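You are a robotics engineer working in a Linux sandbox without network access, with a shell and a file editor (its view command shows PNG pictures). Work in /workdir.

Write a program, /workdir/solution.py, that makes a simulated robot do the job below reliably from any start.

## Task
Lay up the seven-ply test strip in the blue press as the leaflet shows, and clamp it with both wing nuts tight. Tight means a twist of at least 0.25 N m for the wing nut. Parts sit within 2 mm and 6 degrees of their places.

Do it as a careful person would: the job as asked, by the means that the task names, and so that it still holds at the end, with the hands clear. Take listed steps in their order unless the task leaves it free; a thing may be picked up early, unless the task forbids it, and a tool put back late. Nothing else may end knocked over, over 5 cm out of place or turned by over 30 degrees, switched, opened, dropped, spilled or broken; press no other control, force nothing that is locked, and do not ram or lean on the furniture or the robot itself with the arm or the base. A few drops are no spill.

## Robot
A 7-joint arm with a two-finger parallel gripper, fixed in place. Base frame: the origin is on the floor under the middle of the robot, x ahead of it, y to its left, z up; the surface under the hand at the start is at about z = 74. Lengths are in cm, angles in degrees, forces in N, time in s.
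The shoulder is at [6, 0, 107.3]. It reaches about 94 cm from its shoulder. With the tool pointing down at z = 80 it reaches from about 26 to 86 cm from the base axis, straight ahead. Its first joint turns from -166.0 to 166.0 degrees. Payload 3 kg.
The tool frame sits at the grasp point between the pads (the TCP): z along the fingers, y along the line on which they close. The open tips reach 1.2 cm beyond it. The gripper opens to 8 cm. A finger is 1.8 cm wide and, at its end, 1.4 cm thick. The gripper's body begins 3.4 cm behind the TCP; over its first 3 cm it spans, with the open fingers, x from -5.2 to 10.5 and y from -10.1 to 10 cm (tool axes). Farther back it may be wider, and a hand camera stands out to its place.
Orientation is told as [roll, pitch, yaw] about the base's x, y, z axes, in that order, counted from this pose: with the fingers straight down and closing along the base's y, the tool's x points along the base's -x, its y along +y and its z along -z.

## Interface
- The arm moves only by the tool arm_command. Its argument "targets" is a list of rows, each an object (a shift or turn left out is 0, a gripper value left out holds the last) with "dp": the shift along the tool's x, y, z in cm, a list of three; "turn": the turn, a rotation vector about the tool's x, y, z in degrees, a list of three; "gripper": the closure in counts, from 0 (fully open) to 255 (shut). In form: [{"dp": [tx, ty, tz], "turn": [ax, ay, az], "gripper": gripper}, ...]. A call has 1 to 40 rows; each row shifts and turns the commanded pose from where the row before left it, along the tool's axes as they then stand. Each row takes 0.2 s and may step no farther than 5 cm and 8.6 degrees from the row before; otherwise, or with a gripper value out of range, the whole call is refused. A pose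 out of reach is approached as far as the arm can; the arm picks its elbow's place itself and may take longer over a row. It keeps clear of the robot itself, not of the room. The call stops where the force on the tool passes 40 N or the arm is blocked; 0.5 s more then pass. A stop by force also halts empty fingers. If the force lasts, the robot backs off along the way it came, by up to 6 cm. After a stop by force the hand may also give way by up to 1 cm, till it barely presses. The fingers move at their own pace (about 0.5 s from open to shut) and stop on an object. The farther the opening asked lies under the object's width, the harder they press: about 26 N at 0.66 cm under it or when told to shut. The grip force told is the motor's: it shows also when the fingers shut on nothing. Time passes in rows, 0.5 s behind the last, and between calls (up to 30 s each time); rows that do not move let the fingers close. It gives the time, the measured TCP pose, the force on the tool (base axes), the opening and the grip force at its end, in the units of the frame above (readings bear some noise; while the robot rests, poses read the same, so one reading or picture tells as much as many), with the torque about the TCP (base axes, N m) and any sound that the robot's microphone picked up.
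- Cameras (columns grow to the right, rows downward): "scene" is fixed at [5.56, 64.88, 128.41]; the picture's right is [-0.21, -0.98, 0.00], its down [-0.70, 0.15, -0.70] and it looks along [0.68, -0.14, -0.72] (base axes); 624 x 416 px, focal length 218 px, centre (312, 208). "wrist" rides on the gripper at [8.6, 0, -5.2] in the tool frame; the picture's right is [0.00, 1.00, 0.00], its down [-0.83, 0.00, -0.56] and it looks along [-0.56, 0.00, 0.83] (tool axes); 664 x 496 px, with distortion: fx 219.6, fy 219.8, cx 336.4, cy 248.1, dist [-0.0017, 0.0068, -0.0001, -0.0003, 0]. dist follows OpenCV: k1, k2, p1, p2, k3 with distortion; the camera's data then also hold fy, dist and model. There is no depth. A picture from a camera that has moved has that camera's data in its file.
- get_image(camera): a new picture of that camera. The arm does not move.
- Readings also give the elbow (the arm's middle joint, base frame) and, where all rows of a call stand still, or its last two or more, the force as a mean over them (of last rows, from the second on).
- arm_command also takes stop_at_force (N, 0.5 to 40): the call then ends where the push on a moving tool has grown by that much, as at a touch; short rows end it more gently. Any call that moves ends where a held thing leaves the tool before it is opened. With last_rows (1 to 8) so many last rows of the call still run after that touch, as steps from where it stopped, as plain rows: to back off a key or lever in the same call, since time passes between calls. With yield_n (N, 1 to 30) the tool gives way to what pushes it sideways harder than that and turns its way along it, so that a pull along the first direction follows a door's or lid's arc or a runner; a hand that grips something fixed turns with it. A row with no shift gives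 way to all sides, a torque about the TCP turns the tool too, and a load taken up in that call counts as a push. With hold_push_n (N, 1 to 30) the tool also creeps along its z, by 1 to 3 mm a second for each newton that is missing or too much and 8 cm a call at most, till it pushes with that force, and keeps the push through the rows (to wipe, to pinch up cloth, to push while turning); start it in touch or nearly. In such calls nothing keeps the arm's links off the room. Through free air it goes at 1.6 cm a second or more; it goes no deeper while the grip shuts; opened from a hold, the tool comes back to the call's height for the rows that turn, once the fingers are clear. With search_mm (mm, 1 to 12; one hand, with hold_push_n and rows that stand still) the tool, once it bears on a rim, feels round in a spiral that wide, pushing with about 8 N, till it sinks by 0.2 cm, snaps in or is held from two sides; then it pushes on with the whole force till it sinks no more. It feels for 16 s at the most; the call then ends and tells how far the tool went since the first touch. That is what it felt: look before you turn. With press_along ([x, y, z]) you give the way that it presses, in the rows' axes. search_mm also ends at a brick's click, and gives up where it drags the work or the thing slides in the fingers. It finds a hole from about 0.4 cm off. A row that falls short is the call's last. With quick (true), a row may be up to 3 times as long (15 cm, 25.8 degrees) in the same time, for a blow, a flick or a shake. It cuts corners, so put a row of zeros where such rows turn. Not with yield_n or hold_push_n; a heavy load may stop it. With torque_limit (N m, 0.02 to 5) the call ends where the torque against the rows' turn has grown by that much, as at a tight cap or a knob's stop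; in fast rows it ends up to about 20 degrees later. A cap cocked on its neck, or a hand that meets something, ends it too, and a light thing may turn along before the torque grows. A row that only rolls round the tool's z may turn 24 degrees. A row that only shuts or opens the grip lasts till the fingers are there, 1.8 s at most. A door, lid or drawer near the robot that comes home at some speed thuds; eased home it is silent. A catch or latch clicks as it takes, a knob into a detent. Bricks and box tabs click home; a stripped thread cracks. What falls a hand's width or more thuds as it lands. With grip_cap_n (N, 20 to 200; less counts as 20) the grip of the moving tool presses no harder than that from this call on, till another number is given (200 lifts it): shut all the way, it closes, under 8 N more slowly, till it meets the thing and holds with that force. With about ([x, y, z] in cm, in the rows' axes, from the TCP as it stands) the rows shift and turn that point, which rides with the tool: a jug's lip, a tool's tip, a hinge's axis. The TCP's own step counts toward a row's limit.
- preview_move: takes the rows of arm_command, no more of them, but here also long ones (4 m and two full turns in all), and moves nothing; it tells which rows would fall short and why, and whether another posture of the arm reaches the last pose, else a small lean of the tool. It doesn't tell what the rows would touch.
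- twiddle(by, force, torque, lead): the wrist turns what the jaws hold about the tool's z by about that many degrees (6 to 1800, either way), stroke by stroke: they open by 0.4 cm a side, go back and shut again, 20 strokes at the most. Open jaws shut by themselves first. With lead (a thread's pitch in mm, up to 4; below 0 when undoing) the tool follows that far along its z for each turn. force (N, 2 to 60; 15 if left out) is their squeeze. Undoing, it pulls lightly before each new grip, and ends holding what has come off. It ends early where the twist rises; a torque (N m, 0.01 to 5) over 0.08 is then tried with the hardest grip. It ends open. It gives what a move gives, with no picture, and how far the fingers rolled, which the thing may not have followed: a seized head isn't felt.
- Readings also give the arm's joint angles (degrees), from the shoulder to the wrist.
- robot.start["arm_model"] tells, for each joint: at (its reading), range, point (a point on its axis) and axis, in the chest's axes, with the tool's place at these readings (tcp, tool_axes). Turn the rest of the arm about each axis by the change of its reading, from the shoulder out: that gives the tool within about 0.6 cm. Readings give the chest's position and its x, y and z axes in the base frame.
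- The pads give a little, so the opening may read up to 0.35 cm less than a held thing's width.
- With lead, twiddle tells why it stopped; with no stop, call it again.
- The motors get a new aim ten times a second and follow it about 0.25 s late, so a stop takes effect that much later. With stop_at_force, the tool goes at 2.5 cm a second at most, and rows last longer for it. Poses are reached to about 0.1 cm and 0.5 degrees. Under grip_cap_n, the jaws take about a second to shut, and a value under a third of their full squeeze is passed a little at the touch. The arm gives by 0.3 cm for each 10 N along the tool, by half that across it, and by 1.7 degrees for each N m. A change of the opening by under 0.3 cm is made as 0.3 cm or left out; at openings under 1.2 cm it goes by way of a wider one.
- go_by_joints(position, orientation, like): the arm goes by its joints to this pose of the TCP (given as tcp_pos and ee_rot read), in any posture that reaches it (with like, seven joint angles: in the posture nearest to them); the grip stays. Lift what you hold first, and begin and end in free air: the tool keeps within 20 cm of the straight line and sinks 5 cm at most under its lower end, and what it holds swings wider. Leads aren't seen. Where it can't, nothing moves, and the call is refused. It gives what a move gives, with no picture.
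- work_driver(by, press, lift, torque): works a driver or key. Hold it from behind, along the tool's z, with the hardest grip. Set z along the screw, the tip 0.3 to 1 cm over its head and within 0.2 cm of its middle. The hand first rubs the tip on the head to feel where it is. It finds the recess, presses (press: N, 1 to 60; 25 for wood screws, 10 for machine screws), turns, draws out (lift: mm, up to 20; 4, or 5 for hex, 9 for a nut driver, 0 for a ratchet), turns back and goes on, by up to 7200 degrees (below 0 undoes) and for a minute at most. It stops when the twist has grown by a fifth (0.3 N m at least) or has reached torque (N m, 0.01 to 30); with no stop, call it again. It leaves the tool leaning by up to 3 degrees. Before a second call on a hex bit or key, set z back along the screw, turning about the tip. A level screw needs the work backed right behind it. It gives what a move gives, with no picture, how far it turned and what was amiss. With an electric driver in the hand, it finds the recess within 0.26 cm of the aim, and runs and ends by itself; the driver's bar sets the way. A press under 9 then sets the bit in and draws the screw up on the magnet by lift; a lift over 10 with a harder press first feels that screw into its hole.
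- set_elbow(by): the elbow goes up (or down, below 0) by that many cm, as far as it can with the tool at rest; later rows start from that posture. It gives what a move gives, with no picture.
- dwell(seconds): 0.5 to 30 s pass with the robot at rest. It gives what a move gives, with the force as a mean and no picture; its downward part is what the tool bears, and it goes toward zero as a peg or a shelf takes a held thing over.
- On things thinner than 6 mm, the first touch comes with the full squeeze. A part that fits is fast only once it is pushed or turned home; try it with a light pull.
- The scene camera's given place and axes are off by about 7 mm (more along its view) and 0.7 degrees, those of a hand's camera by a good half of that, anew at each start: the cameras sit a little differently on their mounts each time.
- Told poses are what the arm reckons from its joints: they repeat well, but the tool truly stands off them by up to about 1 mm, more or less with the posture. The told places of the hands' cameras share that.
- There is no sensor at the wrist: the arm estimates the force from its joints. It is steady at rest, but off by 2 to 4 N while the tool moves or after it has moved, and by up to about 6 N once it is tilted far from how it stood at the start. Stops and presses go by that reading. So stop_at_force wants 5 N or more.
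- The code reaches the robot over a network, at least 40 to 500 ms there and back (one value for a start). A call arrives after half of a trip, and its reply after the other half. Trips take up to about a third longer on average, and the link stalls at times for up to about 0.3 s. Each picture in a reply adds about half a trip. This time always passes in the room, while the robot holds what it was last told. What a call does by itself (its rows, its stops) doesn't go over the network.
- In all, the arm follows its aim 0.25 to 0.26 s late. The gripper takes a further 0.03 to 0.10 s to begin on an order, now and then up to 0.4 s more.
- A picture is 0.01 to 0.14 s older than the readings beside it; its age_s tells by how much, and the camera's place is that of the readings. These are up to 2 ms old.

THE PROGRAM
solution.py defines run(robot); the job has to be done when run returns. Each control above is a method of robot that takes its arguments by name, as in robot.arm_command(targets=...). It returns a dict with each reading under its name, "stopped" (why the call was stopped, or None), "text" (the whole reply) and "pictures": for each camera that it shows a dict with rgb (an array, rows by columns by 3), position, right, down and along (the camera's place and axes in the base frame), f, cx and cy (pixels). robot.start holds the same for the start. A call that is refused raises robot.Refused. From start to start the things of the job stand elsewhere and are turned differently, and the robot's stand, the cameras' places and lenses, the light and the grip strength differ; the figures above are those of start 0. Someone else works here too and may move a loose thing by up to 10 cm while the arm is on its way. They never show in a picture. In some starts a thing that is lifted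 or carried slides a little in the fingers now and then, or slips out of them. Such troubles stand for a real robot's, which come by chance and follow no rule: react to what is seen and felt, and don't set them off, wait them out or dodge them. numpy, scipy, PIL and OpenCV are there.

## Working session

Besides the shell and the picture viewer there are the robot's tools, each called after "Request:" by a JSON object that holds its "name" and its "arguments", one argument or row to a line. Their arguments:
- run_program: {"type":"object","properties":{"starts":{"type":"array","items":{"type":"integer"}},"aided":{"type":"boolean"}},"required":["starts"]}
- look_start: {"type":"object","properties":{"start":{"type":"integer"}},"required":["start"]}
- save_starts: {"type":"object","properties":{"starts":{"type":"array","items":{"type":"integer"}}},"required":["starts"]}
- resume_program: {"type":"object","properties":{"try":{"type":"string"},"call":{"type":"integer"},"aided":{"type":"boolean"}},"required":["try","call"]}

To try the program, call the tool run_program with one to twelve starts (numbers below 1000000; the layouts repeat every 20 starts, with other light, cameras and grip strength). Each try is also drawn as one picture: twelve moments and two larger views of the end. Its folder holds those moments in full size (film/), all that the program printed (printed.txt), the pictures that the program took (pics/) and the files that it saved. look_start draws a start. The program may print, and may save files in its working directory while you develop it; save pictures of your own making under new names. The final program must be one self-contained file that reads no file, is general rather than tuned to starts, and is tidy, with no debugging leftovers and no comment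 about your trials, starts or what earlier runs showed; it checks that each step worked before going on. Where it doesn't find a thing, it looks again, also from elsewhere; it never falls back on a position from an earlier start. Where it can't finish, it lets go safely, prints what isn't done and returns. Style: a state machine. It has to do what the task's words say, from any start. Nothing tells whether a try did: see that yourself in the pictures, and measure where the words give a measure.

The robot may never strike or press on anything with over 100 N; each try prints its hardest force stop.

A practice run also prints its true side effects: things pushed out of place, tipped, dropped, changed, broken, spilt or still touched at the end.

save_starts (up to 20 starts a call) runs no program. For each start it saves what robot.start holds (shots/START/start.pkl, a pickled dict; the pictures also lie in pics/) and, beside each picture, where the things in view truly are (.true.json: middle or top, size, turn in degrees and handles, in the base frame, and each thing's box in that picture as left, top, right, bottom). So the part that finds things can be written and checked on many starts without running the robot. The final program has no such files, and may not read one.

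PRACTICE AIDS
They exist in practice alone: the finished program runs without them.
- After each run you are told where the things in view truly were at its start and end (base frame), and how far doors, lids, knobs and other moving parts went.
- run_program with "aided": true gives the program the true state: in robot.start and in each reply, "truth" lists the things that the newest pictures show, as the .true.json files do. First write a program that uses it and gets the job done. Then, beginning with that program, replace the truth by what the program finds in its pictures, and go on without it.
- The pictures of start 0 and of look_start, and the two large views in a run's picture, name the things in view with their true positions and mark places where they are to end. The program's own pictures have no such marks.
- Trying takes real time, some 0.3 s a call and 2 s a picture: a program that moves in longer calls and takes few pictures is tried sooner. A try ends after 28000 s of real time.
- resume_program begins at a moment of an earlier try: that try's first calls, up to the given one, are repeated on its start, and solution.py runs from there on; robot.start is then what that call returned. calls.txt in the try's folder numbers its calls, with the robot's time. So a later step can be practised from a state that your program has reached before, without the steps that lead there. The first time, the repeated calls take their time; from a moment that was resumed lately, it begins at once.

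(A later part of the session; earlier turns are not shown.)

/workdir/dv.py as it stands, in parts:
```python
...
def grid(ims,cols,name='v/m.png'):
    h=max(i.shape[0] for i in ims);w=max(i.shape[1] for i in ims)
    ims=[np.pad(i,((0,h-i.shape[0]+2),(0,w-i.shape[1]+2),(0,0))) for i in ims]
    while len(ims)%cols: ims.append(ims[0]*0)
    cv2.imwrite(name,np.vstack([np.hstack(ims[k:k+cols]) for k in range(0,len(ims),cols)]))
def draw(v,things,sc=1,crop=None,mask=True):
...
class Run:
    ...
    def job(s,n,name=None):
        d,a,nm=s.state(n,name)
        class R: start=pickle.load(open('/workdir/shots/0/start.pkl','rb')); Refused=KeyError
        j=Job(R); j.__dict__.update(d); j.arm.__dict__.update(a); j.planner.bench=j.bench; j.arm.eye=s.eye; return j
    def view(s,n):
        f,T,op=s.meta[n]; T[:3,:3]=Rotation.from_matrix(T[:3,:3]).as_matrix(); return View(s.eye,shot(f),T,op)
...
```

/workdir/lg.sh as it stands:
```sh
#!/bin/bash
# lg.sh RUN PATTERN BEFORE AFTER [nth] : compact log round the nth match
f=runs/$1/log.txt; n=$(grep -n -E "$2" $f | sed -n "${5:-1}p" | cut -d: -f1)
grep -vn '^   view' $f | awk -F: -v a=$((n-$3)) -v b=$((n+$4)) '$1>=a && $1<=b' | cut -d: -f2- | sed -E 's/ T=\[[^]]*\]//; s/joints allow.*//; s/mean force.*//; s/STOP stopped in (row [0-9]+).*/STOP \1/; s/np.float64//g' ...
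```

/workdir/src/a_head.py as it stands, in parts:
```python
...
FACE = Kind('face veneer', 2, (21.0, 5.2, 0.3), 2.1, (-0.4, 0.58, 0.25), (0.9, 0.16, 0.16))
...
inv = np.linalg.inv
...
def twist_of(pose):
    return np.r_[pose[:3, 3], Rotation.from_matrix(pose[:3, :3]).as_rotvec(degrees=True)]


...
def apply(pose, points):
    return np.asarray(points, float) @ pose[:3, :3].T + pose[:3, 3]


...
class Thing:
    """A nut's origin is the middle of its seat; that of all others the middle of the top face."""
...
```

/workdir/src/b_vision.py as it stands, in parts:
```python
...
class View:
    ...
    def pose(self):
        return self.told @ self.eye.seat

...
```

```bash
cd /workdir && sed -n 290,540p src/f_job.py; cat dv.py
```

```text
            if not differs(hold, self.grip.hold, 0.25, 8 if part.kind is NUT else 3):
                break
        if seat is None:
            return self.park
        return {BEAM: self.mount, WASHER: self.mount, NUT: self.start_thread}.get(part.kind, self.lay)

    # -- states: putting it down

    def park(self):
        arm, part = self.arm, self.part
        tool = letting_go(part.kind, self.goal, self.held)
        arm.move(shift(z=2) @ tool)
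        arm.glide(shift(z=-0.1) @ tool, step=0.5, stop_at_force=8)
        part.pose, part.examined, part.shifted = arm.tool @ self.held, False, True
        self.let_go()
        if part.kind is not NUT:
            part.pose = self.goal
        return self.choose

    def let_go(self):
        self.arm.open_to(self.grip.width + 1.0)
        self.holding = False
        self.rise()

    def lay(self):
        """Lower a ply or the plate between the guides and let it go just over the stack."""
        arm, step = self.arm, self.step
        entry = 0 if step.kind is not BAND else -0.4 if step.x > 0 else (-0.05, -0.12, 0.03)[self.setbacks % 3]
        tool = shift(*(entry * self.bench.press.pose[:3, 0])) @ letting_go(step.kind, self.goal, self.held)
        above = shift(z=GUIDE_TOP + 0.5 - step.base) @ tool
        arm.move(above)
        arm.settle(above, 0.06, 0.4 if step.kind is BAND else 0.15)
        arm.glide(tool, step=0.5, stop_at_force=14)
        log('let go', twist_of(inv(self.bench.press.pose) @ arm.tool @ self.held))  #D
        if arm.tool[2, 3] > tool[2, 3] + 0.2:
            raise Trouble('the %s does not go in' % step.name)
        return self.butt if step.kind is BAND else self.release

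    def butt(self):
        """Let a crossband down onto the stack and slide it up to the stop or its neighbour."""
        arm = self.arm
        arm.open_to(self.grip.width + 0.4)
        self.holding = False
        low = hover(arm.aim, self.goal[2, 3] - BAND.size[2] + 0.1 + tip_depth(arm.aim, BAND.size[1]))
        if arm.aim[2, 3] > low[2, 3] + 0.05:
            arm.move(low)
        arm.open_to(0)
        way = 0.8 if self.step.x > 0 else -0.4
        arm.glide(shift(*(way * self.bench.press.pose[:3, 0])) @ arm.aim, step=0.1, stop_at_force=8)
        log('butted', twist_of(inv(self.bench.press.pose) @ arm.tool @ self.held))  #D
        return self.release

    def over_stud(self):
        """Bring the part's hole onto the tip of the stud, feeling for it if need be; gives the final tool pose."""
        arm, step = self.arm, self.step
        tool = letting_go(step.kind, self.goal, self.held)
        above = shift(z=STUD_TOP + 0.5 - step.base) @ self.goal @ self.grip.hold
        arm.move(above)
        arm.settle(above, 0.04, 0.12 if step.kind is BEAM else 1.0)
        return tool

    def mount(self):
        """Slide the beam or a washer down over the studs."""
        arm, tool = self.arm, self.over_stud()
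        for _ in range(2):
            if not arm.glide(hover(arm.aim, tool[2, 3]), step=0.4, stop_at_force=9) and arm.tool[2, 3] > tool[2, 3] + 0.3:
                arm.feel()
        log('let go', twist_of(inv(self.bench.press.pose) @ arm.tool @ self.held))  #D
        if arm.tool[2, 3] > tool[2, 3] + 0.3:
            raise Trouble('the %s does not go over the stud' % self.step.name)
        return self.release

    def start_thread(self):
        """Set the nut on the stud's tip, turn it under a light push, and try it with a light pull."""
        arm, nut, stud = self.arm, self.part, self.planner.seat(self.step)
        self.over_stud()
        if arm.glide(shift(z=-1.3) @ arm.aim, step=0.1, stop_at_force=7):
            raise Trouble('the nut has missed the stud')
        log('touch', twist_of(inv(stud) @ arm.tool @ self.held))  #D
        if self.refusals:
            arm.feel()
        arm.glide(*(screwed(arm.aim, stud, angle) for angle in np.arange(7.5, 271, 7.5)), hold_push_n=5)
        log('first', twist_of(inv(stud) @ arm.tool @ self.held))  #D
        yaw = heading((arm.tool @ self.held)[:3, 0])
        if arm.glide(shift(z=0.7) @ arm.aim, step=0.05, stop_at_force=10):
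            raise Trouble('the thread has not caught')
        log('pulled', twist_of(inv(stud) @ arm.tool @ self.held))  #D
        nut.pose = shift(*stud[:2, 3], self.bench.press.pose[2, 3] + STUD_TOP - 0.75 * PITCH) @ turn(z=yaw)
        self.let_go()
        return self.tick_off

    def release(self):
        self.part.pose, self.part.astray = self.goal, True
        self.let_go()
        return self.inspect

    def seated(self):
        """Whether the part lies in the step's place."""
        kind = self.step.kind
        if self.part.kind is not kind:
            return False
        offset = inv(self.planner.seat(self.step)) @ self.part.pose
        if kind is NUT:
            return self.part.examined and norm(offset[:2, 3]) < 0.3 and abs(offset[2, 3]) < 1.1 and tilt(offset) < 6
        askew = 0 if kind is WASHER else abs((heading(offset[:3, 0]) + 90) % 180 - 90)
        heights = apply(offset, outline(kind)[0] * (1, 1, 0))[:, 2]
        slack, rise = ((0.35, 0.35), 0.45) if kind in (BEAM, WASHER) else ((0.17, 0.22), 0.21)
        return (abs(offset[:2, 3]) < slack).all() and abs(heights).max() < rise and askew < 3

    def inspect(self):
        seen = remeasure(self.part, [self.arm.look()], ANYHOW * (0.2, 0.2, 0.3, 0.3, 1, 0.2), (5, 4, 3, 2, 2))
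        log('placed', self.step.name, twist_of(inv(self.goal) @ seen.pose), seen.dbg)  #D
        self.part.pose = seen.pose
        if seen.score < 0.55 or not self.seated():
            raise Trouble('the %s does not lie right' % self.step.name)
        return self.tick_off

    def tick_off(self):
        self.bench.waiting.remove(self.part)
        self.part.examined = False
        if self.part.kind is not NUT:
            self.part.pose = self.planner.seat(self.step)
        self.bench.laid.append(self.part)
        self.part, self.spoilt, self.setbacks = None, [], 0
        return self.choose

    # -- states: clamping

    def straddle(self, nut):
        """The pose in which the fingers stand beside a threaded nut's wings, and how far the wrist can turn on."""
        tools = [nut.pose @ shift(z=1.9) @ tool_turn(yaw=yaw + CONTACT + PLAY) for yaw in (90, 270)]
        ways = [(115 - joints[6], tool) for tool in tools for joints in [self.arm.posture(tool)] if joints is not None]
        if not ways:
            raise Trouble('a nut is out of reach')
        return max(ways, key=lambda way: way[0])

    def bears_twist(self, nut):
        """Push on by small steps; the twist shows both in the torque and in how far the wrist gives."""
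        arm = self.arm
        for _ in range(8):
            arm.glide(screwed(arm.aim, nut.pose, 2.5))
            torque, give = arm.reply['wrist_torque'][2], twist_of(inv(arm.tool) @ arm.aim)[5]
            log('proof', torque, round(give / 1.7, 2))  #D
            if (torque + give / 1.7) / 2 > TWIST:
                return True
        return False

    def drive(self, nut, angle, pace):
        """Turn a threaded nut with the fingers' sides; tells how far it went and whether it resisted."""
        arm = self.arm
        self.travel(arm.over(self.straddle(nut)[1]))
        if abs(arm.opening - FORK) > 0.2:
            arm.open_to(FORK)
        if not nut.examined:
            seen = remeasure(nut, [arm.look()], (0.05, 0.05, 0.1, 0.5, 0.5, 15))
            log('threaded', twist_of(inv(nut.pose) @ seen.pose), seen.score)  #D
            if seen.confirmed:
                nut.pose = nut.pose @ turn(z=twist_of(inv(nut.pose) @ seen.pose)[5])
        room, tool = self.straddle(nut)
        if differs(arm.aim, arm.over(tool), 0.5, 20):
            self.travel(arm.over(tool))
        nut.examined = arm.glide(hover(tool, tool[2, 3] + 2.2), tool, step=1.0, stop_at_force=12)
        if not nut.examined:
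            raise Trouble('the fingers have landed on a wing')
        sweep = min(angle + PLAY, room)
        stops = [screwed(tool, nut.pose, sweep * share) for share in (0.5, 1)]
        resisted = not arm.glide(*stops, swing=pace, torque_limit=TWIST + 0.1) and self.bears_twist(nut)
        turned = max(0, (heading(tool[:3, 0]) - heading(arm.tool[:3, 0]) + 30) % 360 - 30 - PLAY)
        nut.pose = screwed(nut.pose, nut.pose, turned)
        log('stroke', round(turned), arm.reply['wrist_torque'][2], resisted, nut.pose[2, 3] - self.bench.press.pose[2, 3])  #D
        eased = arm.aim @ turn(z=-12)
        arm.move(eased, hover(eased))
        return turned, resisted

    def tighten(self):
        """Bring the two nuts down by turns, so that the beam stays level, until neither will go farther."""
        nuts = self.bench.laid[-2:]
        nut = self.nut = nuts[self.nut is nuts[0]]
        height = nut.pose[2, 3] - self.planner.seat(self.step)[2, 3]
        self.strokes += 1
        if self.strokes > STROKES:
            return self.give_up
        if height < -0.6:
            return self.lose_nut
        turned, resisted = self.drive(nut, 180, 8) if height > 0.2 else self.drive(nut, 110, 3.6)
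        if resisted and height > 0.5:
            raise Trouble('a nut jams on its stud')
        self.firm = self.firm + 1 if resisted and turned < 20 else 0
        return self.finish if self.firm == 2 else self.tighten

    def lose_nut(self):
        """A nut that turns without end is not on its stud: its step is to be done again."""
        place = self.bench.laid.index(self.nut)
        self.steps.append(self.steps.pop(place))
        self.leads, self.strokes = [self.bench.laid.pop(place).middle], 0
        return self.search

    # -- states: setbacks and the end

    def recover(self):
        """Draw back; go on with a part that is still held, else look for it."""
        arm, part = self.arm, self.part
        if not self.bench.homes:
            self.bench, self.views = Bench(arm.shoulder), []
            self.planner.bench = self.bench
            return self.survey
        arm.read(self.robot.dwell(seconds=0.5))
        if self.holding and arm.opening > 0.3:
            self.grip = self.grip._replace(width=arm.opening + 0.12)
            self.refusals += 1
            self.rise()
            return self.carry
        if self.holding:
            here, there = arm.tool[:3, 3], part.middle
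            self.leads = list(np.linspace(here, there, int(norm(here[:2] - there[:2]) / 18) + 1 + (norm(here[:2] - there[:2]) > 8)))
        elif part:
            self.leads = [part.middle]
        self.holding = False
        if part in self.bench.waiting:
            self.bench.waiting.remove(part)
        self.rise()
        return self.search

    def give_up(self):
        """Tell what is left to do, and put down what is held."""
        arm, left = self.arm, [step.name for step in self.steps[len(self.bench.laid):]]
        print('Not done: %s.' % ', '.join(left + ['tightening the nuts']))
        if self.holding:
            with suppress(Trouble, self.robot.Refused):
                self.rise()
                goal = self.planner.parking(self.part, self.grip)
                self.travel(None if goal is None else arm.over(goal @ self.grip.hold))
            arm.glide(hover(arm.aim, TABLE + 1.2), step=0.8, stop_at_force=8)
            self.let_go()
        return self.finish

    def finish(self):
        """Take the hand well clear of the work."""
        arm = self.arm
        self.rise()
        arm.open_to(8)
        arm.move(shift(z=8) @ arm.aim)
        return None


def run(robot):
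    Job(robot).run()
import glob,json,pickle,sys,time,numpy as np,cv2
np.set_printoptions(precision=2,suppress=True,linewidth=170)
for _f in sorted(glob.glob('/workdir/src/[a-y]_*.py')): exec(compile(open(_f).read(),_f,'exec'))
log=print; STOP=STOP2=False
def shot(path):
    c=json.load(open(path+'.json')); c['rgb']=cv2.imread(path+'.png')[:,:,::-1].copy(); return c
def oldview(eye,path,op=8.0):
    c=shot(path); T=shift(*c['position']); T[:3,:3]=np.array([c['right'],c['down'],c['along']]).T
    M=shift(8.63,0,-5.13); a=np.radians(34.2); M[:3,:3]=np.array([[0,1,0],[-np.cos(a),0,-np.sin(a)],[-np.sin(a),0,np.cos(a)]]).T
    return View(eye,c,T@inv(M),op)
def grid(ims,cols,name='v/m.png'):
    h=max(i.shape[0] for i in ims);w=max(i.shape[1] for i in ims)
    ims=[np.pad(i,((0,h-i.shape[0]+2),(0,w-i.shape[1]+2),(0,0))) for i in ims]
    while len(ims)%cols: ims.append(ims[0]*0)
    cv2.imwrite(name,np.vstack([np.hstack(ims[k:k+cols]) for k in range(0,len(ims),cols)]))
def draw(v,things,sc=1,crop=None,mask=True):
    im=v.rgb[:,:,::-1]*((0.6+0.4*v.clear[...,None]) if mask else 1); im=cv2.resize(np.clip(im,0,255).astype(np.uint8),None,fx=sc,fy=sc,interpolation=cv2.INTER_CUBIC)
    for t in things:
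        if t.kind is NUT:
            for s in solids(NUT):
                cv2.polylines(im,[cv2.convexHull(np.round(((v.project(apply(t.pose,s))+.5)*sc-.5)*16).astype(np.int32))],True,(0,255,0),1,cv2.LINE_AA,4)
            continue
        P=outline(t.kind)[0] if t.kind is not LEAFLET else np.c_[np.linspace(-21,21,40),np.zeros((40,2))]
        for p in (v.project(apply(t.pose,P))+.5)*sc-.5:
            if abs(p).max()<5000: cv2.circle(im,(int(round(p[0])),int(round(p[1]))),0 if sc<2 else 1,(0,255,0),-1)
    if crop is not None: im=im[int(crop[1]*sc):int(crop[3]*sc),int(crop[0]*sc):int(crop[2]*sc)]
    return im
import re,io
class Run:
    def __init__(s,name):
        s.dir=glob.glob('/workdir/runs/'+name)[0]; L=open(s.dir+'/log.txt').read().split('\n')
        V=[l.split(None,2)[1:] for l in L if l.startswith('   view')]; F=sorted(glob.glob(s.dir+'/pics/*wrist.png'))
        F=F[len(F)-len(V):]
        s.meta={int(v[0]):(f[:-4],np.vstack([np.reshape(json.loads(v[1].rsplit(' ',1)[0]),(3,4)),[0,0,0,1]]),float(v[1].rsplit(' ',1)[1])) for v,f in zip(V,F)}
        s.S=pickle.load(open(s.dir+'/states.pkl','rb')); s.eye=s.state(10**9)[1]['eye']
    def state(s,n,name=None):
        class U(pickle.Unpickler):
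            def persistent_load(self,k): return globals()[k]
        return U(io.BytesIO([x for x in s.S if x[0]<=n and name in (None,x[1])][-1][3])).load()
    def job(s,n,name=None):
        d,a,nm=s.state(n,name)
        class R: start=pickle.load(open('/workdir/shots/0/start.pkl','rb')); Refused=KeyError
        j=Job(R); j.__dict__.update(d); j.arm.__dict__.update(a); j.planner.bench=j.bench; j.arm.eye=s.eye; return j
    def view(s,n):
        f,T,op=s.meta[n]; T[:3,:3]=Rotation.from_matrix(T[:3,:3]).as_matrix(); return View(s.eye,shot(f),T,op)
    def show(s,ns,things=(),cols=3,sc=1,crop=None):
        ims=[]
        for n in ns:
            im=draw(s.view(n),things,sc,crop,False).copy(); cv2.putText(im,str(n),(4,18),0,.6,(0,255,0),2); ims.append(im)
        grid(ims,cols)
def pan(v,F,w,h,res=.04,gain=1.5,tick=1):
    gx,gy=np.meshgrid(np.arange(-w/2,w/2,res),np.arange(-h/2,h/2,res)); im=v.sample(v.rgb,v.project(apply(F,np.dstack([gx,gy,gx*0]))),cv2.INTER_CUBIC)
    im=np.clip(im*gain,0,255).astype(np.uint8)[:,:,::-1].copy()
    for x in range(-int(w/2),int(w/2)+1):
        for y in range(-int(h/2),int(h/2)+1):
            if x%tick==0 and y%tick==0: cv2.circle(im,(int(round((x+w/2)/res)),int(round((y+h/2)/res))),2 if x==0 or y==0 else 1,(0,255,0) if x%5==0 and y%5==0 else (0,0,255),-1)
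    return im
```

```bash
cd /workdir && for s in 3 8 10 12 13 14 15; do echo == $s; grep -E '^  (placed|TROUBLE)' runs/021_start$s/log.txt | sed 's/np.float64//g' | cut -c1-170 | head -22; done | head -130
```

```text
== 3
  placed face veneer of ply 1 [-0.    0.04 -0.07  0.03 -0.18 -0.06] [(15, 1.0), (40, 0.8), (15, 0.87), (40, 1.0), (0, 0)]
  placed crossband 1 of ply 2 [-0.04 -0.02 -0.04 -0.02 -0.01 -0.04] [(15, 0.27), (21, 0.71), (0, 0), (21, 0.76), (0, 0)]
  placed crossband 2 of ply 2 [-0.03 -0.04 -0.03 -0.03  0.13 -0.11] [(15, 0.8), (21, 0.86), (0, 0), (21, 0.95), (0, 0)]
  TROUBLE the crossband is not where it was
  TROUBLE the crossband 3 of ply 2 does not go in
  placed crossband 3 of ply 2 [-0.05  0.03 -0.02  0.02 -0.01  0.05] [(15, 0.13), (21, 0.86), (0, 0), (21, 0.71), (0, 0)]
  placed core veneer of ply 3 [ 0.08 -0.   -0.02  0.02  0.14  0.07] [(15, 0.47), (40, 0.75), (15, 0.8), (40, 0.95), (0, 0)]
  placed crossband 1 of ply 4 [-0.33 -0.03 -0.07  0.22  1.15 -0.1 ] [(15, 0.53), (21, 0.81), (0, 0), (21, 0.95), (0, 0)]
  TROUBLE the crossband 1 of ply 4 does not lie right
  placed crossband 1 of ply 4 [-0.24 -0.02  0.16  0.02  1.39 -0.24] [(15, 0.73), (21, 0.81), (0, 0), (21, 0.9), (0, 0)]
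  TROUBLE the crossband 1 of ply 4 does not lie right
  TROUBLE no crossband can be taken
  TROUBLE the crossband is not where it was
  TROUBLE no crossband can be taken
  TROUBLE the crossband 1 of ply 4 does not go in
  TROUBLE the crossband 1 of ply 4 does not go in
  TROUBLE the crossband 1 of ply 4 does not go in
  TROUBLE the crossband 1 of ply 4 does not go in
  TROUBLE the crossband 1 of ply 4 does not go in
  TROUBLE the crossband 1 of ply 4 does not go in
== 8
  placed face veneer of ply 1 [-0.    0.03 -0.07  0.    0.07  0.01] [(15, 0.87), (40, 0.93), (15, 1.0), (40, 0.97), (0, 0)]
  placed crossband 1 of ply 2 [-0.1  -0.08  0.01 -0.07  0.42 -0.21] [(15, 0.93), (21, 1.0), (0, 0), (21, 1.0), (0, 0)]
  placed crossband 2 of ply 2 [-0.16 -0.03 -0.01  0.05  0.23 -0.1 ] [(15, 0.87), (21, 0.95), (0, 0), (21, 1.0), (0, 0)]
  placed crossband 3 of ply 2 [-0.02  0.01 -0.    0.02  0.1   0.01] [(15, 1.0), (21, 1.0), (0, 0), (21, 0.9), (0, 0)]
  placed core veneer of ply 3 [ 0.02 -0.03 -0.04 -0.04  0.24 -0.18] [(15, 0.67), (40, 0.93), (15, 1.0), (40, 0.95), (0, 0)]
  placed crossband 1 of ply 4 [-0.09 -0.03 -0.    0.02  0.42 -0.04] [(15, 0.8), (21, 0.95), (0, 0), (21, 1.0), (0, 0)]
  placed crossband 2 of ply 4 [-0.02 -0.    0.04  0.25 -0.07  0.  ] [(15, 0.87), (21, 0.95), (0, 0), (21, 1.0), (0, 0)]
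  placed crossband 3 of ply 4 [ 0.02  0.02  0.02  0.07 -0.02  0.1 ] [(0, 0), (21, 0.81), (15, 0.93), (21, 1.0), (0, 0)]
  placed core veneer of ply 5 [ 0.01  0.02 -0.03  0.1   0.26  0.09] [(15, 1.0), (40, 0.88), (15, 0.8), (40, 1.0), (0, 0)]
  placed crossband 1 of ply 6 [-0.09 -0.02 -0.02 -0.07  0.28  0.1 ] [(15, 0.67), (21, 1.0), (0, 0), (21, 1.0), (0, 0)]
  placed crossband 2 of ply 6 [-0.18 -0.01  0.01 -0.02  0.04  0.01] [(15, 1.0), (21, 1.0), (0, 0), (21, 1.0), (0, 0)]
  TROUBLE the crossband 2 of ply 6 does not lie right
  TROUBLE no crossband can be taken
  TROUBLE no crossband can be taken
  TROUBLE the crossband is not where it was
  TROUBLE the crossband is not where it was
  TROUBLE the crossband is not where it was
  TROUBLE the crossband is not where it was
  TROUBLE the crossband is not where it was
  TROUBLE the crossband is not where it was
  TROUBLE the crossband is not where it was
  TROUBLE the crossband is not where it was
== 10
  placed face veneer of ply 1 [ 0.02  0.04 -0.07  0.02 -0.05  0.1 ] [(15, 0.87), (40, 0.95), (15, 0.93), (40, 1.0), (0, 0)]
  placed crossband 1 of ply 2 [-0.01 -0.04 -0.02 -0.02  0.04 -0.05] [(15, 1.0), (21, 1.0), (0, 0), (21, 1.0), (0, 0)]
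  placed crossband 2 of ply 2 [-0.03 -0.02 -0.02  0.06  0.06  0.04] [(15, 0.8), (21, 0.95), (0, 0), (21, 1.0), (0, 0)]
  placed crossband 3 of ply 2 [-0.03  0.04 -0.04  0.08  0.03  0.24] [(15, 0.73), (21, 0.86), (0, 0), (21, 0.95), (0, 0)]
  placed core veneer of ply 3 [ 0.05 -0.01 -0.12  0.07  1.47  0.05] [(15, 0.6), (40, 0.9), (15, 0.4), (40, 0.95), (0, 0)]
  TROUBLE the core veneer of ply 3 does not lie right
  placed crossband 1 of ply 4 [-0.04 -0.03 -0.02 -0.06  0.18 -0.03] [(15, 1.0), (21, 1.0), (0, 0), (21, 1.0), (0, 0)]
  placed crossband 2 of ply 4 [ 0.08 -0.04 -0.    0.12 -0.39 -0.12] [(15, 0.93), (21, 1.0), (0, 0), (21, 1.0), (0, 0)]
  placed crossband 3 of ply 4 [-0.02  0.05 -0.01  0.03 -0.13  0.14] [(15, 1.0), (21, 0.95), (0, 0), (21, 1.0), (0, 0)]
  placed core veneer of ply 5 [ 0.01  0.01 -0.04  0.12  0.24  0.01] [(15, 0.93), (40, 0.95), (15, 0.53), (40, 1.0), (0, 0)]
  placed crossband 1 of ply 6 [-0.   -0.04 -0.02 -0.09  0.18 -0.09] [(15, 1.0), (21, 1.0), (0, 0), (21, 0.9), (0, 0)]
  placed crossband 2 of ply 6 [-0.05 -0.05 -0.02  0.02 -0.18 -0.11] [(15, 1.0), (21, 1.0), (0, 0), (21, 1.0), (0, 0)]
  placed crossband 3 of ply 6 [-0.04  0.02 -0.02 -0.04 -0.1   0.12] [(15, 1.0), (21, 1.0), (0, 0), (21, 1.0), (0, 0)]
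  placed face veneer of ply 7 [-0.02  0.01 -0.04 -0.04  0.17  0.09] [(15, 1.0), (40, 1.0), (15, 0.87), (40, 0.9), (0, 0)]
  TROUBLE no pressure plate can be taken
  placed pressure plate [-0.04 -0.02 -0.1  -0.01 -0.05  0.02] [(15, 1.0), (40, 1.0), (15, 1.0), (40, 1.0), (0, 0)]
  placed clamp beam [-0.05 -0.07 -0.03  0.02 -0.17 -0.06] [(12, 0.67), (40, 0.97), (12, 1.0), (40, 0.97), (16, 0.56)]
  placed washer 1 [-0.03 -0.07 -0.07 -0.05 -0.01 -0.  ] [(10, 1.0), (9, 1.0), (2, 1.0), (5, 1.0), (9, 0.89)]
  placed washer 2 [-0.04 -0.06 -0.08 -0.26  0.19 -0.  ] [(10, 0.6), (9, 1.0), (6, 1.0), (6, 1.0), (11, 0.73)]
== 12
  placed face veneer of ply 1 [-0.    0.01 -0.07  0.04  0.47 -0.04] [(15, 0.93), (40, 0.88), (15, 0.73), (40, 1.0), (0, 0)]
  placed crossband 1 of ply 2 [-0.07  0.05 -0.02 -0.01  0.26  0.09] [(15, 1.0), (21, 0.86), (0, 0), (21, 1.0), (0, 0)]
  placed crossband 2 of ply 2 [-0.07  0.06 -0.03 -0.08  0.14 -0.  ] [(15, 1.0), (21, 0.95), (0, 0), (21, 1.0), (0, 0)]
  placed crossband 3 of ply 2 [-0.1  -0.05 -0.04  0.15  0.33 -0.16] [(15, 0.87), (21, 1.0), (0, 0), (21, 0.86), (0, 0)]
  placed core veneer of ply 3 [ 0.    0.01 -0.07 -0.15  0.29 -0.02] [(15, 1.0), (40, 0.85), (15, 0.53), (40, 0.95), (0, 0)]
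  placed crossband 1 of ply 4 [-0.03  0.06 -0.04  0.01 -0.    0.1 ] [(15, 1.0), (21, 0.86), (0, 0), (21, 1.0), (0, 0)]
  placed crossband 2 of ply 4 [-0.    0.05 -0.01  0.19  0.01 -0.06] [(15, 0.87), (21, 0.95), (0, 0), (21, 1.0), (0, 0)]
  placed crossband 3 of ply 4 [ 0.09  0.04 -0.03 -0.02 -0.32  0.2 ] [(0, 0), (21, 0.81), (15, 0.87), (21, 1.0), (0, 0)]
  placed core veneer of ply 5 [ 0.02  0.   -0.06 -0.08  0.24 -0.06] [(15, 1.0), (40, 0.95), (15, 0.93), (40, 1.0), (0, 0)]
  placed crossband 1 of ply 6 [-0.05  0.03 -0.04 -0.01  0.15  0.02] [(15, 1.0), (21, 0.86), (0, 0), (21, 1.0), (0, 0)]
  placed crossband 2 of ply 6 [-0.09  0.06 -0.03  0.08  0.06  0.01] [(15, 0.93), (21, 1.0), (0, 0), (21, 1.0), (0, 0)]
  placed crossband 3 of ply 6 [-0.1  -0.03 -0.03 -0.08  0.32 -0.07] [(15, 1.0), (21, 1.0), (0, 0), (21, 0.9), (0, 0)]
  placed face veneer of ply 7 [ 0.02  0.01 -0.07 -0.14  0.28 -0.19] [(15, 1.0), (40, 0.95), (15, 0.93), (40, 0.95), (0, 0)]
  placed pressure plate [-0.01  0.05 -0.15 -0.12  0.07  0.06] [(15, 1.0), (40, 1.0), (15, 1.0), (40, 1.0), (0, 0)]
  placed clamp beam [-0.11 -0.02 -0.12  0.03 -0.38 -0.04] [(12, 0.67), (39, 0.95), (0, 0), (39, 1.0), (29, 0.76)]
  placed washer 1 [-0.02 -0.11 -0.1  -0.06  0.08 -0.  ] [(10, 0.8), (10, 0.9), (6, 0.5), (6, 1.0), (12, 0.58)]
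  placed washer 2 [-0.07 -0.14 -0.12 -0.18 -0.14 -0.  ] [(10, 0.9), (10, 1.0), (6, 0.83), (6, 0.83), (12, 0.75)]
== 13
  placed face veneer of ply 1 [ 0.03 -0.06 -0.09 -0.15  0.59 -0.11] [(15, 0.93), (40, 0.88), (15, 1.0), (40, 0.95), (0, 0)]
  placed crossband 1 of ply 2 [-0.1   0.01 -0.02 -0.03  0.45  0.05] [(15, 0.87), (21, 0.81), (0, 0), (21, 0.95), (0, 0)]
  placed crossband 2 of ply 2 [-0.12  0.02 -0.02 -0.19  0.25  0.15] [(15, 0.93), (21, 0.86), (0, 0), (21, 0.95), (0, 0)]
  placed crossband 3 of ply 2 [-0.06  0.01 -0.    0.07  0.1   0.23] [(15, 0.67), (21, 0.9), (0, 0), (21, 0.81), (0, 0)]
  placed core veneer of ply 3 [-0.    0.01 -0.06 -0.02  0.63  0.08] [(15, 1.0), (40, 0.85), (15, 0.87), (40, 1.0), (0, 0)]
  placed crossband 1 of ply 4 [-0.1   0.01 -0.02 -0.08  0.55  0.1 ] [(15, 0.87), (21, 0.81), (0, 0), (21, 1.0), (0, 0)]
  placed crossband 2 of ply 4 [-0.16 -0.05 -0.02  0.1   0.23 -0.23] [(15, 0.73), (21, 0.95), (0, 0), (21, 0.95), (0, 0)]
  placed crossband 3 of ply 4 [-0.03 -0.03 -0.   -0.06  0.21  0.06] [(15, 0.93), (21, 1.0), (0, 0), (21, 0.81), (0, 0)]
  placed core veneer of ply 5 [-0.01 -0.03 -0.09  0.03  0.66  0.02] [(15, 1.0), (40, 0.93), (15, 0.87), (40, 0.97), (0, 0)]
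  TROUBLE the core veneer of ply 5 does not lie right
  TROUBLE no core veneer can be taken
  TROUBLE the core veneer is not where it was
  TROUBLE no core veneer can be taken
  TROUBLE no core veneer can be taken
  TROUBLE no core veneer can be taken
  TROUBLE no core veneer can be taken
  TROUBLE no core veneer can be taken
  TROUBLE no core veneer can be taken
  TROUBLE the core veneer is not where it was
  TROUBLE no core veneer can be taken
== 14
  placed face veneer of ply 1 [ 0.02  0.05 -0.07  0.05  0.19 -0.09] [(15, 0.87), (40, 0.85), (15, 0.33), (40, 0.95), (0, 0)]
  placed crossband 1 of ply 2 [-0.04  0.04 -0.01  0.02 -0.06  0.04] [(15, 0.33), (21, 0.76), (0, 0), (21, 0.9), (0, 0)]
  placed crossband 2 of ply 2 [-0.08  0.05 -0.01  0.06  0.13  0.08] [(15, 0.73), (21, 0.81), (0, 0), (21, 0.9), (0, 0)]
  TROUBLE the crossband is not where it was
  placed crossband 3 of ply 2 [-0.03 -0.04 -0.    0.    0.07  0.1 ] [(15, 0.07), (21, 0.81), (0, 0), (21, 0.71), (0, 0)]
  TROUBLE the crossband 3 of ply 2 does not lie right
  TROUBLE no crossband can be taken
  TROUBLE no crossband can be taken
  TROUBLE the crossband 3 of ply 2 does not go in
  TROUBLE the crossband 3 of ply 2 does not go in
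  TROUBLE the crossband 3 of ply 2 does not go in
  TROUBLE the crossband 3 of ply 2 does not go in
  placed crossband 3 of ply 2 [ 0.24  0.09  0.26  0.03 -0.71 -0.2 ] [(15, 0.2), (21, 0.86), (0, 0), (21, 0.0), (0, 0)]
  TROUBLE the crossband 3 of ply 2 does not lie right
  TROUBLE no crossband can be taken
  placed crossband 3 of ply 2 [-0.29 -0.06  0.19  0.03  1.01 -0.04] [(0, 0), (21, 0.0), (15, 0.33), (21, 0.9), (0, 0)]
  TROUBLE the crossband 3 of ply 2 does not lie right
== 15
  TROUBLE the face veneer of ply 1 does not go in
  TROUBLE the face veneer of ply 1 does not go in
  placed face veneer of ply 1 [ 0.04 -0.05 -0.09  0.    0.38  0.03] [(15, 0.6), (40, 0.97), (15, 0.93), (40, 0.97), (0, 0)]
  placed crossband 1 of ply 2 [-0.05 -0.07  0.02 -0.09 -0.13 -0.15] [(15, 0.67), (21, 1.0), (0, 0), (21, 0.9), (0, 0)]
  placed crossband 2 of ply 2 [-0.12 -0.07  0.   -0.1  -0.16 -0.09] [(15, 0.8), (21, 0.95), (0, 0), (21, 1.0), (0, 0)]
  placed crossband 3 of ply 2 [-0.11  0.07 -0.01  0.08  0.15  0.09] [(15, 1.0), (21, 0.76), (0, 0), (21, 0.9), (0, 0)]
  placed core veneer of ply 3 [ 0.05 -0.01 -0.07  0.03  0.39 -0.06] [(15, 0.67), (40, 0.93), (15, 0.73), (40, 0.95), (0, 0)]
  placed crossband 1 of ply 4 [-0.1  -0.07 -0.    0.02  0.16 -0.19] [(15, 1.0), (21, 1.0), (0, 0), (21, 0.95), (0, 0)]
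```

```bash
cd /workdir && grep -h 'TROUBLE' runs/0*/log.txt | sed 's/[0-9]//g' | cut -c1-90 | sort | uniq -c | sort -rn | head -30; grep -l -i -E 'left the|leaves|slipped|thud' runs/0*/log.txt; grep -h -i -E 'thud|left the' runs/0*/log.txt | sed -E 's/.*g=[0-9]+//' | cut -c1-150 | sort | uniq -c | head
```

```text
     53   TROUBLE the crossband  of ply  does not go in
     28   TROUBLE the crossband is not where it was
     23   TROUBLE the nut is not where it was
     19   TROUBLE no core veneer can be taken
     18   TROUBLE the crossband  of ply  does not lie right
     13   TROUBLE there is no clear way
     12   TROUBLE no pressure plate can be taken
      9   TROUBLE no crossband can be taken
      3   TROUBLE the core veneer is not where it was
      2   TROUBLE the face veneer of ply  does not go in
      2   TROUBLE the core veneer of ply  does not lie right
      2   TROUBLE something is in the way of the fingers
      1   TROUBLE the thread has not caught
      1   TROUBLE the pressure plate is not where it was
      1   TROUBLE the move was stopped: the held thing left the tool; the commanded pose is now th
      1   TROUBLE the move was stopped: stopped in row : the held thing left the tool; the command
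      1   TROUBLE the grip missed the crossband
      1   TROUBLE the clamp beam is not where it was
runs/007_start6/log.txt
runs/011_start5/log.txt
runs/012_start6/log.txt
runs/017_start6/log.txt
      1   TROUBLE the move was stopped: stopped in row 6: the held thing left the tool; the commanded pose is now the measured one
      1   TROUBLE the move was stopped: the held thing left the tool; the commanded pose is now the measured one
      1  STOP stopped in row 2: the held thing left the tool; the commanded pose is now the measured one joints allow a turn about the tool's z of: [270.0, -1
      1  STOP stopped in row 4: the held thing left the tool; the commanded pose is now the measured one joints allow a turn about the tool's z of: [340.0, -6
      1  STOP stopped in row 6: the held thing left the tool; the commanded pose is now the measured one joints allow a turn about the tool's z of: [100.0, -2
      1  STOP the held thing left the tool; the commanded pose is now the measured one heard: thud | stopped: the held thing left the tool; the commanded pose
      1  STOP the held thing left the tool; the commanded pose is now the measured one stopped: the held thing left the tool; the commanded pose is now the me
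      1 <run_path>.Trouble: the move was stopped: the held thing left the tool; the commanded pose is now the measured one
```

```bash
cd /workdir && for d in runs/021*; do echo -n "$d: "; grep 'in hand' $d/log.txt | sed -E 's/.*in hand \[([^]]*)\].*/\1/' | awk '{m=sqrt($1*$1+$3*$3); if (m>0.2||$5>2||$5<-2) printf "(%.2f %.2f %.1f) ",$1,$3,$5} END{print NR}'; done | cut -c1-330
```

```text
runs/021_start10: 29
runs/021_start11: 21
runs/021_start12: (-0.09 -0.20 0.0) 25
runs/021_start13: 11
runs/021_start14: (-0.21 0.05 -0.3) 11
runs/021_start15: (0.70 -0.01 0.1) (0.04 -0.01 -8.0) (-0.61 -0.19 -7.8) 17
runs/021_start2: (-0.16 0.50 8.8) (-0.14 -0.31 -10.3) (0.32 0.16 9.9) (-0.05 0.07 3.9) (-0.04 -0.20 -0.0) (0.01 -0.15 4.8) 47
runs/021_start3: (-0.39 0.15 -1.2) (0.19 -0.17 1.2) 17
runs/021_start4: 8
runs/021_start7: (-0.20 -0.07 -0.3) (0.01 0.24 0.2) 19
runs/021_start8: 11
runs/021_start9: (-0.71 0.26 -1.2) (0.01 0.06 2.4) 13
```

```bash
cd /workdir && for s in 2 3 4 7 8 9 10 11 12 13 14 15; do echo -n "$s: "; grep 'butted' runs/021_start$s/log.txt | head -9 | sed -E 's/.*\[([^]]*)\].*/\1/' | awk '{printf "%.2f ",$1} END{print ""}'; done; ./lg.sh 021_start3 'does not go in' 16 22; grep -h '^  bed' runs/021*/log.txt | cut -c1-16 | tr '\n' ' '
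```

```text
2: 7.15 0.13 -7.13 7.16 0.19 -7.12 7.14 0.18 -7.19 
3: 7.13 0.22 -7.12 7.17 7.16 
4: 7.19 0.12 -7.16 7.09 0.16 -7.16 
7: 7.06 0.05 -7.14 7.05 0.05 -7.15 7.07 0.09 -7.14 
8: 7.07 0.13 -7.10 7.08 0.10 -7.13 7.06 0.06 
9: 6.92 0.06 -7.20 7.00 0.07 -7.30 6.92 0.04 -7.13 
10: 7.16 0.19 -7.10 7.11 0.19 -7.18 7.10 0.12 -7.16 
11: 7.12 0.18 -7.11 7.17 0.21 -7.15 7.24 0.13 -7.16 
12: 7.10 0.28 -7.13 7.23 0.19 -7.14 7.11 0.18 -7.07 
13: 7.16 0.01 -7.16 7.07 0.23 -7.10 
14: 7.13 0.23 -7.23 -7.06 -7.19 
15: 7.13 0.21 -7.08 7.08 0.13 -7.17 7.08 0.16 -0.11 
   #105 go_ t=220 p=[58.56, -13.19, 87.6] r=[-0.2, 0.2, -89.7] F=[3.4, 0.5, 1.5] w=5.07 g=44  
  in hand [-0.39  0.04  0.15  0.28 -1.25 -0.22] 0.92 [(15, 0.87), (2, 0.0), (30, 0.9), (3, 1.0), (0, 0)]
   #107 go_ t=222 p=[58.65, -12.77, 87.61] r=[-0.2, 1.6, -90.1] F=[3.1, -1.0, -0.1] w=5.07 g=44  
  in hand [ 0.19  0.06 -0.17  0.45  1.17 -0.47] 0.98 [(15, 1.0), (2, 1.0), (30, 0.97), (2, 1.0), (0, 0)]
   #109 go_ t=223 p=[58.63, -12.94, 87.58] r=[-0.2, 0.6, -90.1] F=[2.5, -0.3, 0.0] w=5.07 g=44  
  in hand [ 0.05  0.05 -0.04  0.42  0.12 -0.45] 0.93 [(15, 0.93), (2, 1.0), (30, 0.93), (2, 1.0), (0, 0)]
== lay [3 laid] after call 110 t=223 cpu=65
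   #111 arm t=225 p=[58.58, -13.09, 80.77] r=[-0.1, 0.1, -90.1] F=[2.1, -1.0, 0.0] w=5.07 g=44  
   #112 arm t=227 p=[58.61, -13.09, 79.11] r=[-0.2, 0.2, -90.1] F=[1.9, -0.1, 3.2] w=5.07 g=44 STOP row 5
  let go [ -7.15  -0.02   2.98   0.1   -0.   179.99]
  TROUBLE the crossband 3 of ply 2 does not go in
== recover [3 laid] after call 112 t=227 cpu=65
   #113 dwe t=228 p=[58.61, -13.09, 79.11] r=[-0.3, 0.1, -90.1] F=[2.3, -0.1, 2.4] w=5.07 g=44  
   #114 arm t=230 p=[58.52, -13.07, 87.59] r=[-0.4, 0.2, -90.1] F=[2.0, -0.2, -1.6] w=5.07 g=44  
== carry [3 laid] after call 114 t=230 cpu=65
   #115 go_ t=230 p=[58.64, -12.99, 87.64] r=[-0.3, 0.1, -90.1] F=[1.1, -0.7, -1.2] w=5.07 g=44  
  in hand [-0.02  0.06 -0.03  0.37  0.33 -0.36] 0.85 [(15, 0.93), (2, 1.0), (30, 0.77), (2, 1.0), (0, 0)]
== lay [3 laid] after call 116 t=230 cpu=66
   #117 arm t=232 p=[58.57, -12.92, 80.74] r=[-0.2, 0.1, -90.1] F=[3.9, -2.1, 0.2] w=5.07 g=44  
   #118 arm t=234 p=[58.55, -12.96, 77.49] r=[-0.3, 0.1, -90.1] F=[1.1, 0.4, 0.5] w=5.07 g=44  
  let go [ -7.04   0.04   1.39  -0.26  -0.16 179.99]
== butt [3 laid] after call 118 t=234 cpu=66
   #119 arm t=236 p=[58.55, -12.96, 77.5] r=[-0.3, 0.1, -90.1] F=[1.4, 0.5, 0.3] w=5.58 g=0  
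   #120 arm t=237 p=[58.55, -12.96, 77.5] r=[-0.3, 0.1, -90.1] F=[1.3, 0.3, 0.6] w=5.07 g=44  
   #121 arm t=239 p=[58.55, -13.04, 77.51] r=[-0.3, 0.1, -90.1] F=[0.8, 1.7, 0.5] w=5.07 g=44 STOP row 5
  butted [ -7.12   0.04   1.41  -0.26  -0.16 179.99]
== release [3 laid] after call 121 t=239 cpu=66
   #122 arm t=240 p=[58.55, -13.05, 77.51] r=[-0.3, 0.1, -90.1] F=[0.9, 0.3, 0.4] w=6.17 g=0  
   #123 arm t=242 p=[58.48, -12.99, 87.56] r=[-0.3, 0.1, -90.1] F=[1.0, -0.5, -1.3] w=6.17 g=0  
== inspect [3 laid] after call 123 t=242 cpu=66
  bed 0.01000000   bed 0.01999999   bed 0.09000000   bed 0.09999999   bed 0.04000000   bed 0.04999999   bed -0.0300000   bed 0.06000000   bed 0.06000000   bed 0.01000000   bed 0.03000000   bed 0.09000000 
```

```bash
cd /workdir && ./lg.sh 021_start15 'does not go in' 24 32
```

```text
  locate [ 61.29   8.29  76.09  -0.1    0.05 124.71] 0.9833333333333334 [(15, 0.93), (40, 1.0), (15, 1.0), (40, 1.0), (0, 0)]
   #37 arm t=102 p=[62.05, 7.2, 79.96] r=[0.2, 0.1, 124.7] F=[1.8, -1.2, -0.6] w=6.67 g=0  
  locate [ 61.3    8.28  76.01   0.28   0.38 124.68] 0.9916666666666667 [(30, 0.97), (80, 1.0), (30, 1.0), (80, 1.0), (0, 0)]
== grasp [0 laid] after call 38 t=102 cpu=46
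   #39 arm t=104 p=[62.04, 7.22, 76.35] r=[0.2, 0.1, 124.7] F=[2.2, -0.4, -0.4] w=6.67 g=0  
   #40 arm t=106 p=[62.04, 7.22, 76.34] r=[0.2, 0.1, 124.7] F=[2.4, -0.1, -0.6] w=5.12 g=21  
   #41 arm t=108 p=[61.99, 7.19, 87.63] r=[0.2, 0.1, 124.7] F=[1.5, 0.3, -2.8] w=5.12 g=21  
== carry [0 laid] after call 41 t=108 cpu=47
   #42 go_ t=111 p=[43.15, 39.72, 87.59] r=[0.4, 0.0, 135.1] F=[2.2, -0.3, -0.8] w=5.12 g=21  
  in hand [ 0.7  -0.09 -0.01  0.09  0.09 -0.07] 0.93 [(0, 0), (20, 0.85), (0, 0), (20, 1.0), (0, 0)]
   #44 go_ t=113 p=[42.59, 40.3, 87.58] r=[0.4, 0.0, 135.1] F=[1.9, -1.1, -2.2] w=5.12 g=21  
  in hand [ 0.   -0.06  0.01  0.06 -0.05 -0.06] 0.97 [(0, 0), (20, 0.95), (0, 0), (20, 1.0), (0, 0)]
== lay [0 laid] after call 45 t=113 cpu=47
   #46 arm t=115 p=[42.62, 40.26, 80.68] r=[0.3, 0.0, 135.1] F=[1.9, -1.8, -1.5] w=5.12 g=21  
   #47 arm t=117 p=[42.6, 40.23, 77.57] r=[0.4, -0.1, 135.1] F=[1.5, -4.5, 9.3] w=5.12 g=21  
  let go [-0.02 -0.01  1.4   0.2  -0.16  0.05]
  TROUBLE the face veneer of ply 1 does not go in
== recover [0 laid] after call 47 t=117 cpu=47
   #48 dwe t=118 p=[42.61, 40.22, 77.57] r=[0.4, -0.1, 135.1] F=[1.3, -4.5, 9.1] w=5.12 g=20  
   #49 arm t=120 p=[42.55, 40.18, 87.56] r=[0.4, 0.0, 135.1] F=[2.7, 1.0, -2.2] w=5.12 g=21  
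== carry [0 laid] after call 49 t=120 cpu=47
   #50 go_ t=122 p=[42.56, 40.19, 87.55] r=[0.4, 0.0, 135.1] F=[2.7, 1.0, -1.9] w=5.12 g=21  
  in hand [ 0.04 -0.06 -0.01  0.06 -7.99  0.04] 0.95 [(0, 0), (19, 0.95), (0, 0), (18, 0.94), (0, 0)]
   #52 go_ t=124 p=[42.56, 40.23, 87.61] r=[0.0, 7.9, 135.0] F=[2.3, -0.2, -1.4] w=5.12 g=21  
  in hand [ 0.   -0.05 -0.01  0.04 -0.28  0.02] 0.95 [(0, 0), (19, 0.95), (0, 0), (18, 0.94), (0, 0)]
== lay [0 laid] after call 53 t=124 cpu=47
   #54 arm t=125 p=[42.52, 40.31, 80.86] r=[0.3, 8.1, 135.0] F=[1.5, -1.7, -0.1] w=5.12 g=21  
   #55 arm t=128 p=[42.58, 40.22, 77.55] r=[0.1, 8.4, 134.9] F=[0.0, -2.9, 7.6] w=5.15 g=21  
  let go [-0.05  0.01  1.4  -0.1   0.06 -0.17]
  TROUBLE the face veneer of ply 1 does not go in
== recover [0 laid] after call 55 t=128 cpu=47
   #56 dwe t=129 p=[42.59, 40.24, 77.55] r=[0.1, 8.4, 135.0] F=[0.2, -2.4, 7.6] w=5.15 g=21  
   #57 arm t=131 p=[42.53, 40.24, 87.62] r=[0.1, 8.5, 135.0] F=[3.0, -0.1, -0.6] w=5.15 g=21  
== carry [0 laid] after call 57 t=131 cpu=47
   #58 go_ t=132 p=[42.54, 40.25, 87.6] r=[0.1, 8.5, 135.0] F=[2.9, -0.2, -0.5] w=5.15 g=21  
  in hand [-0.61 -0.05 -0.19 -0.   -7.77  0.17] 1.0 [(0, 0), (16, 1.0), (15, 1.0), (16, 1.0), (0, 0)]
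   #60 go_ t=134 p=[42.99, 39.87, 87.63] r=[0.3, 16.1, 135.4] F=[1.8, -1.9, -1.2] w=5.15 g=21  
  in hand [ 0.05 -0.04 -0.01  0.07 -0.65  0.06] 0.98 [(0, 0), (16, 1.0), (15, 0.93), (16, 1.0), (0, 0)]
== lay [0 laid] after call 61 t=134 cpu=48
   #62 arm t=136 p=[43.01, 39.83, 80.91] r=[0.3, 16.7, 135.2] F=[1.1, 0.1, -2.3] w=5.15 g=21  
   #63 arm t=138 p=[42.97, 39.82, 77.37] r=[0.3, 16.7, 135.2] F=[0.4, -0.8, -1.4] w=5.15 g=21  
```

```bash
cd /workdir && cat > t5.py <<'E'
from dv import *
r=Run('021_start15'); j=r.job(41,'carry')
ims=[]
for n in (43,59):
    v=r.view(n); t=Thing(FACE,v.tool@j.held); ims.append(draw(v,[t]))
print(twist_of(j.held), apply(inv(r.view(43).tool),r.view(43).pose[:3,3]), twist_of(r.eye.seat))
grid(ims,2)
E
python t5.py; for d in runs/021*; do echo -n "$d: "; grep 'in hand' $d/log.txt | grep -c -E '\[\(0, 0\), \([0-9]+, [0-9.]+\), \(0, 0\)'; done
```

```text
[ -1.3    0.     0.32  -0.03 179.9    0.31] [ 8.07  0.05 -4.67] [ 0.12  0.26  0.74  0.33 -0.29 -0.26]
runs/021_start10: 1
runs/021_start11: 1
runs/021_start12: 1
runs/021_start13: 0
runs/021_start14: 1
runs/021_start15: 4
runs/021_start2: 1
runs/021_start3: 0
runs/021_start4: 0
runs/021_start7: 1
runs/021_start8: 0
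runs/021_start9: 1
```

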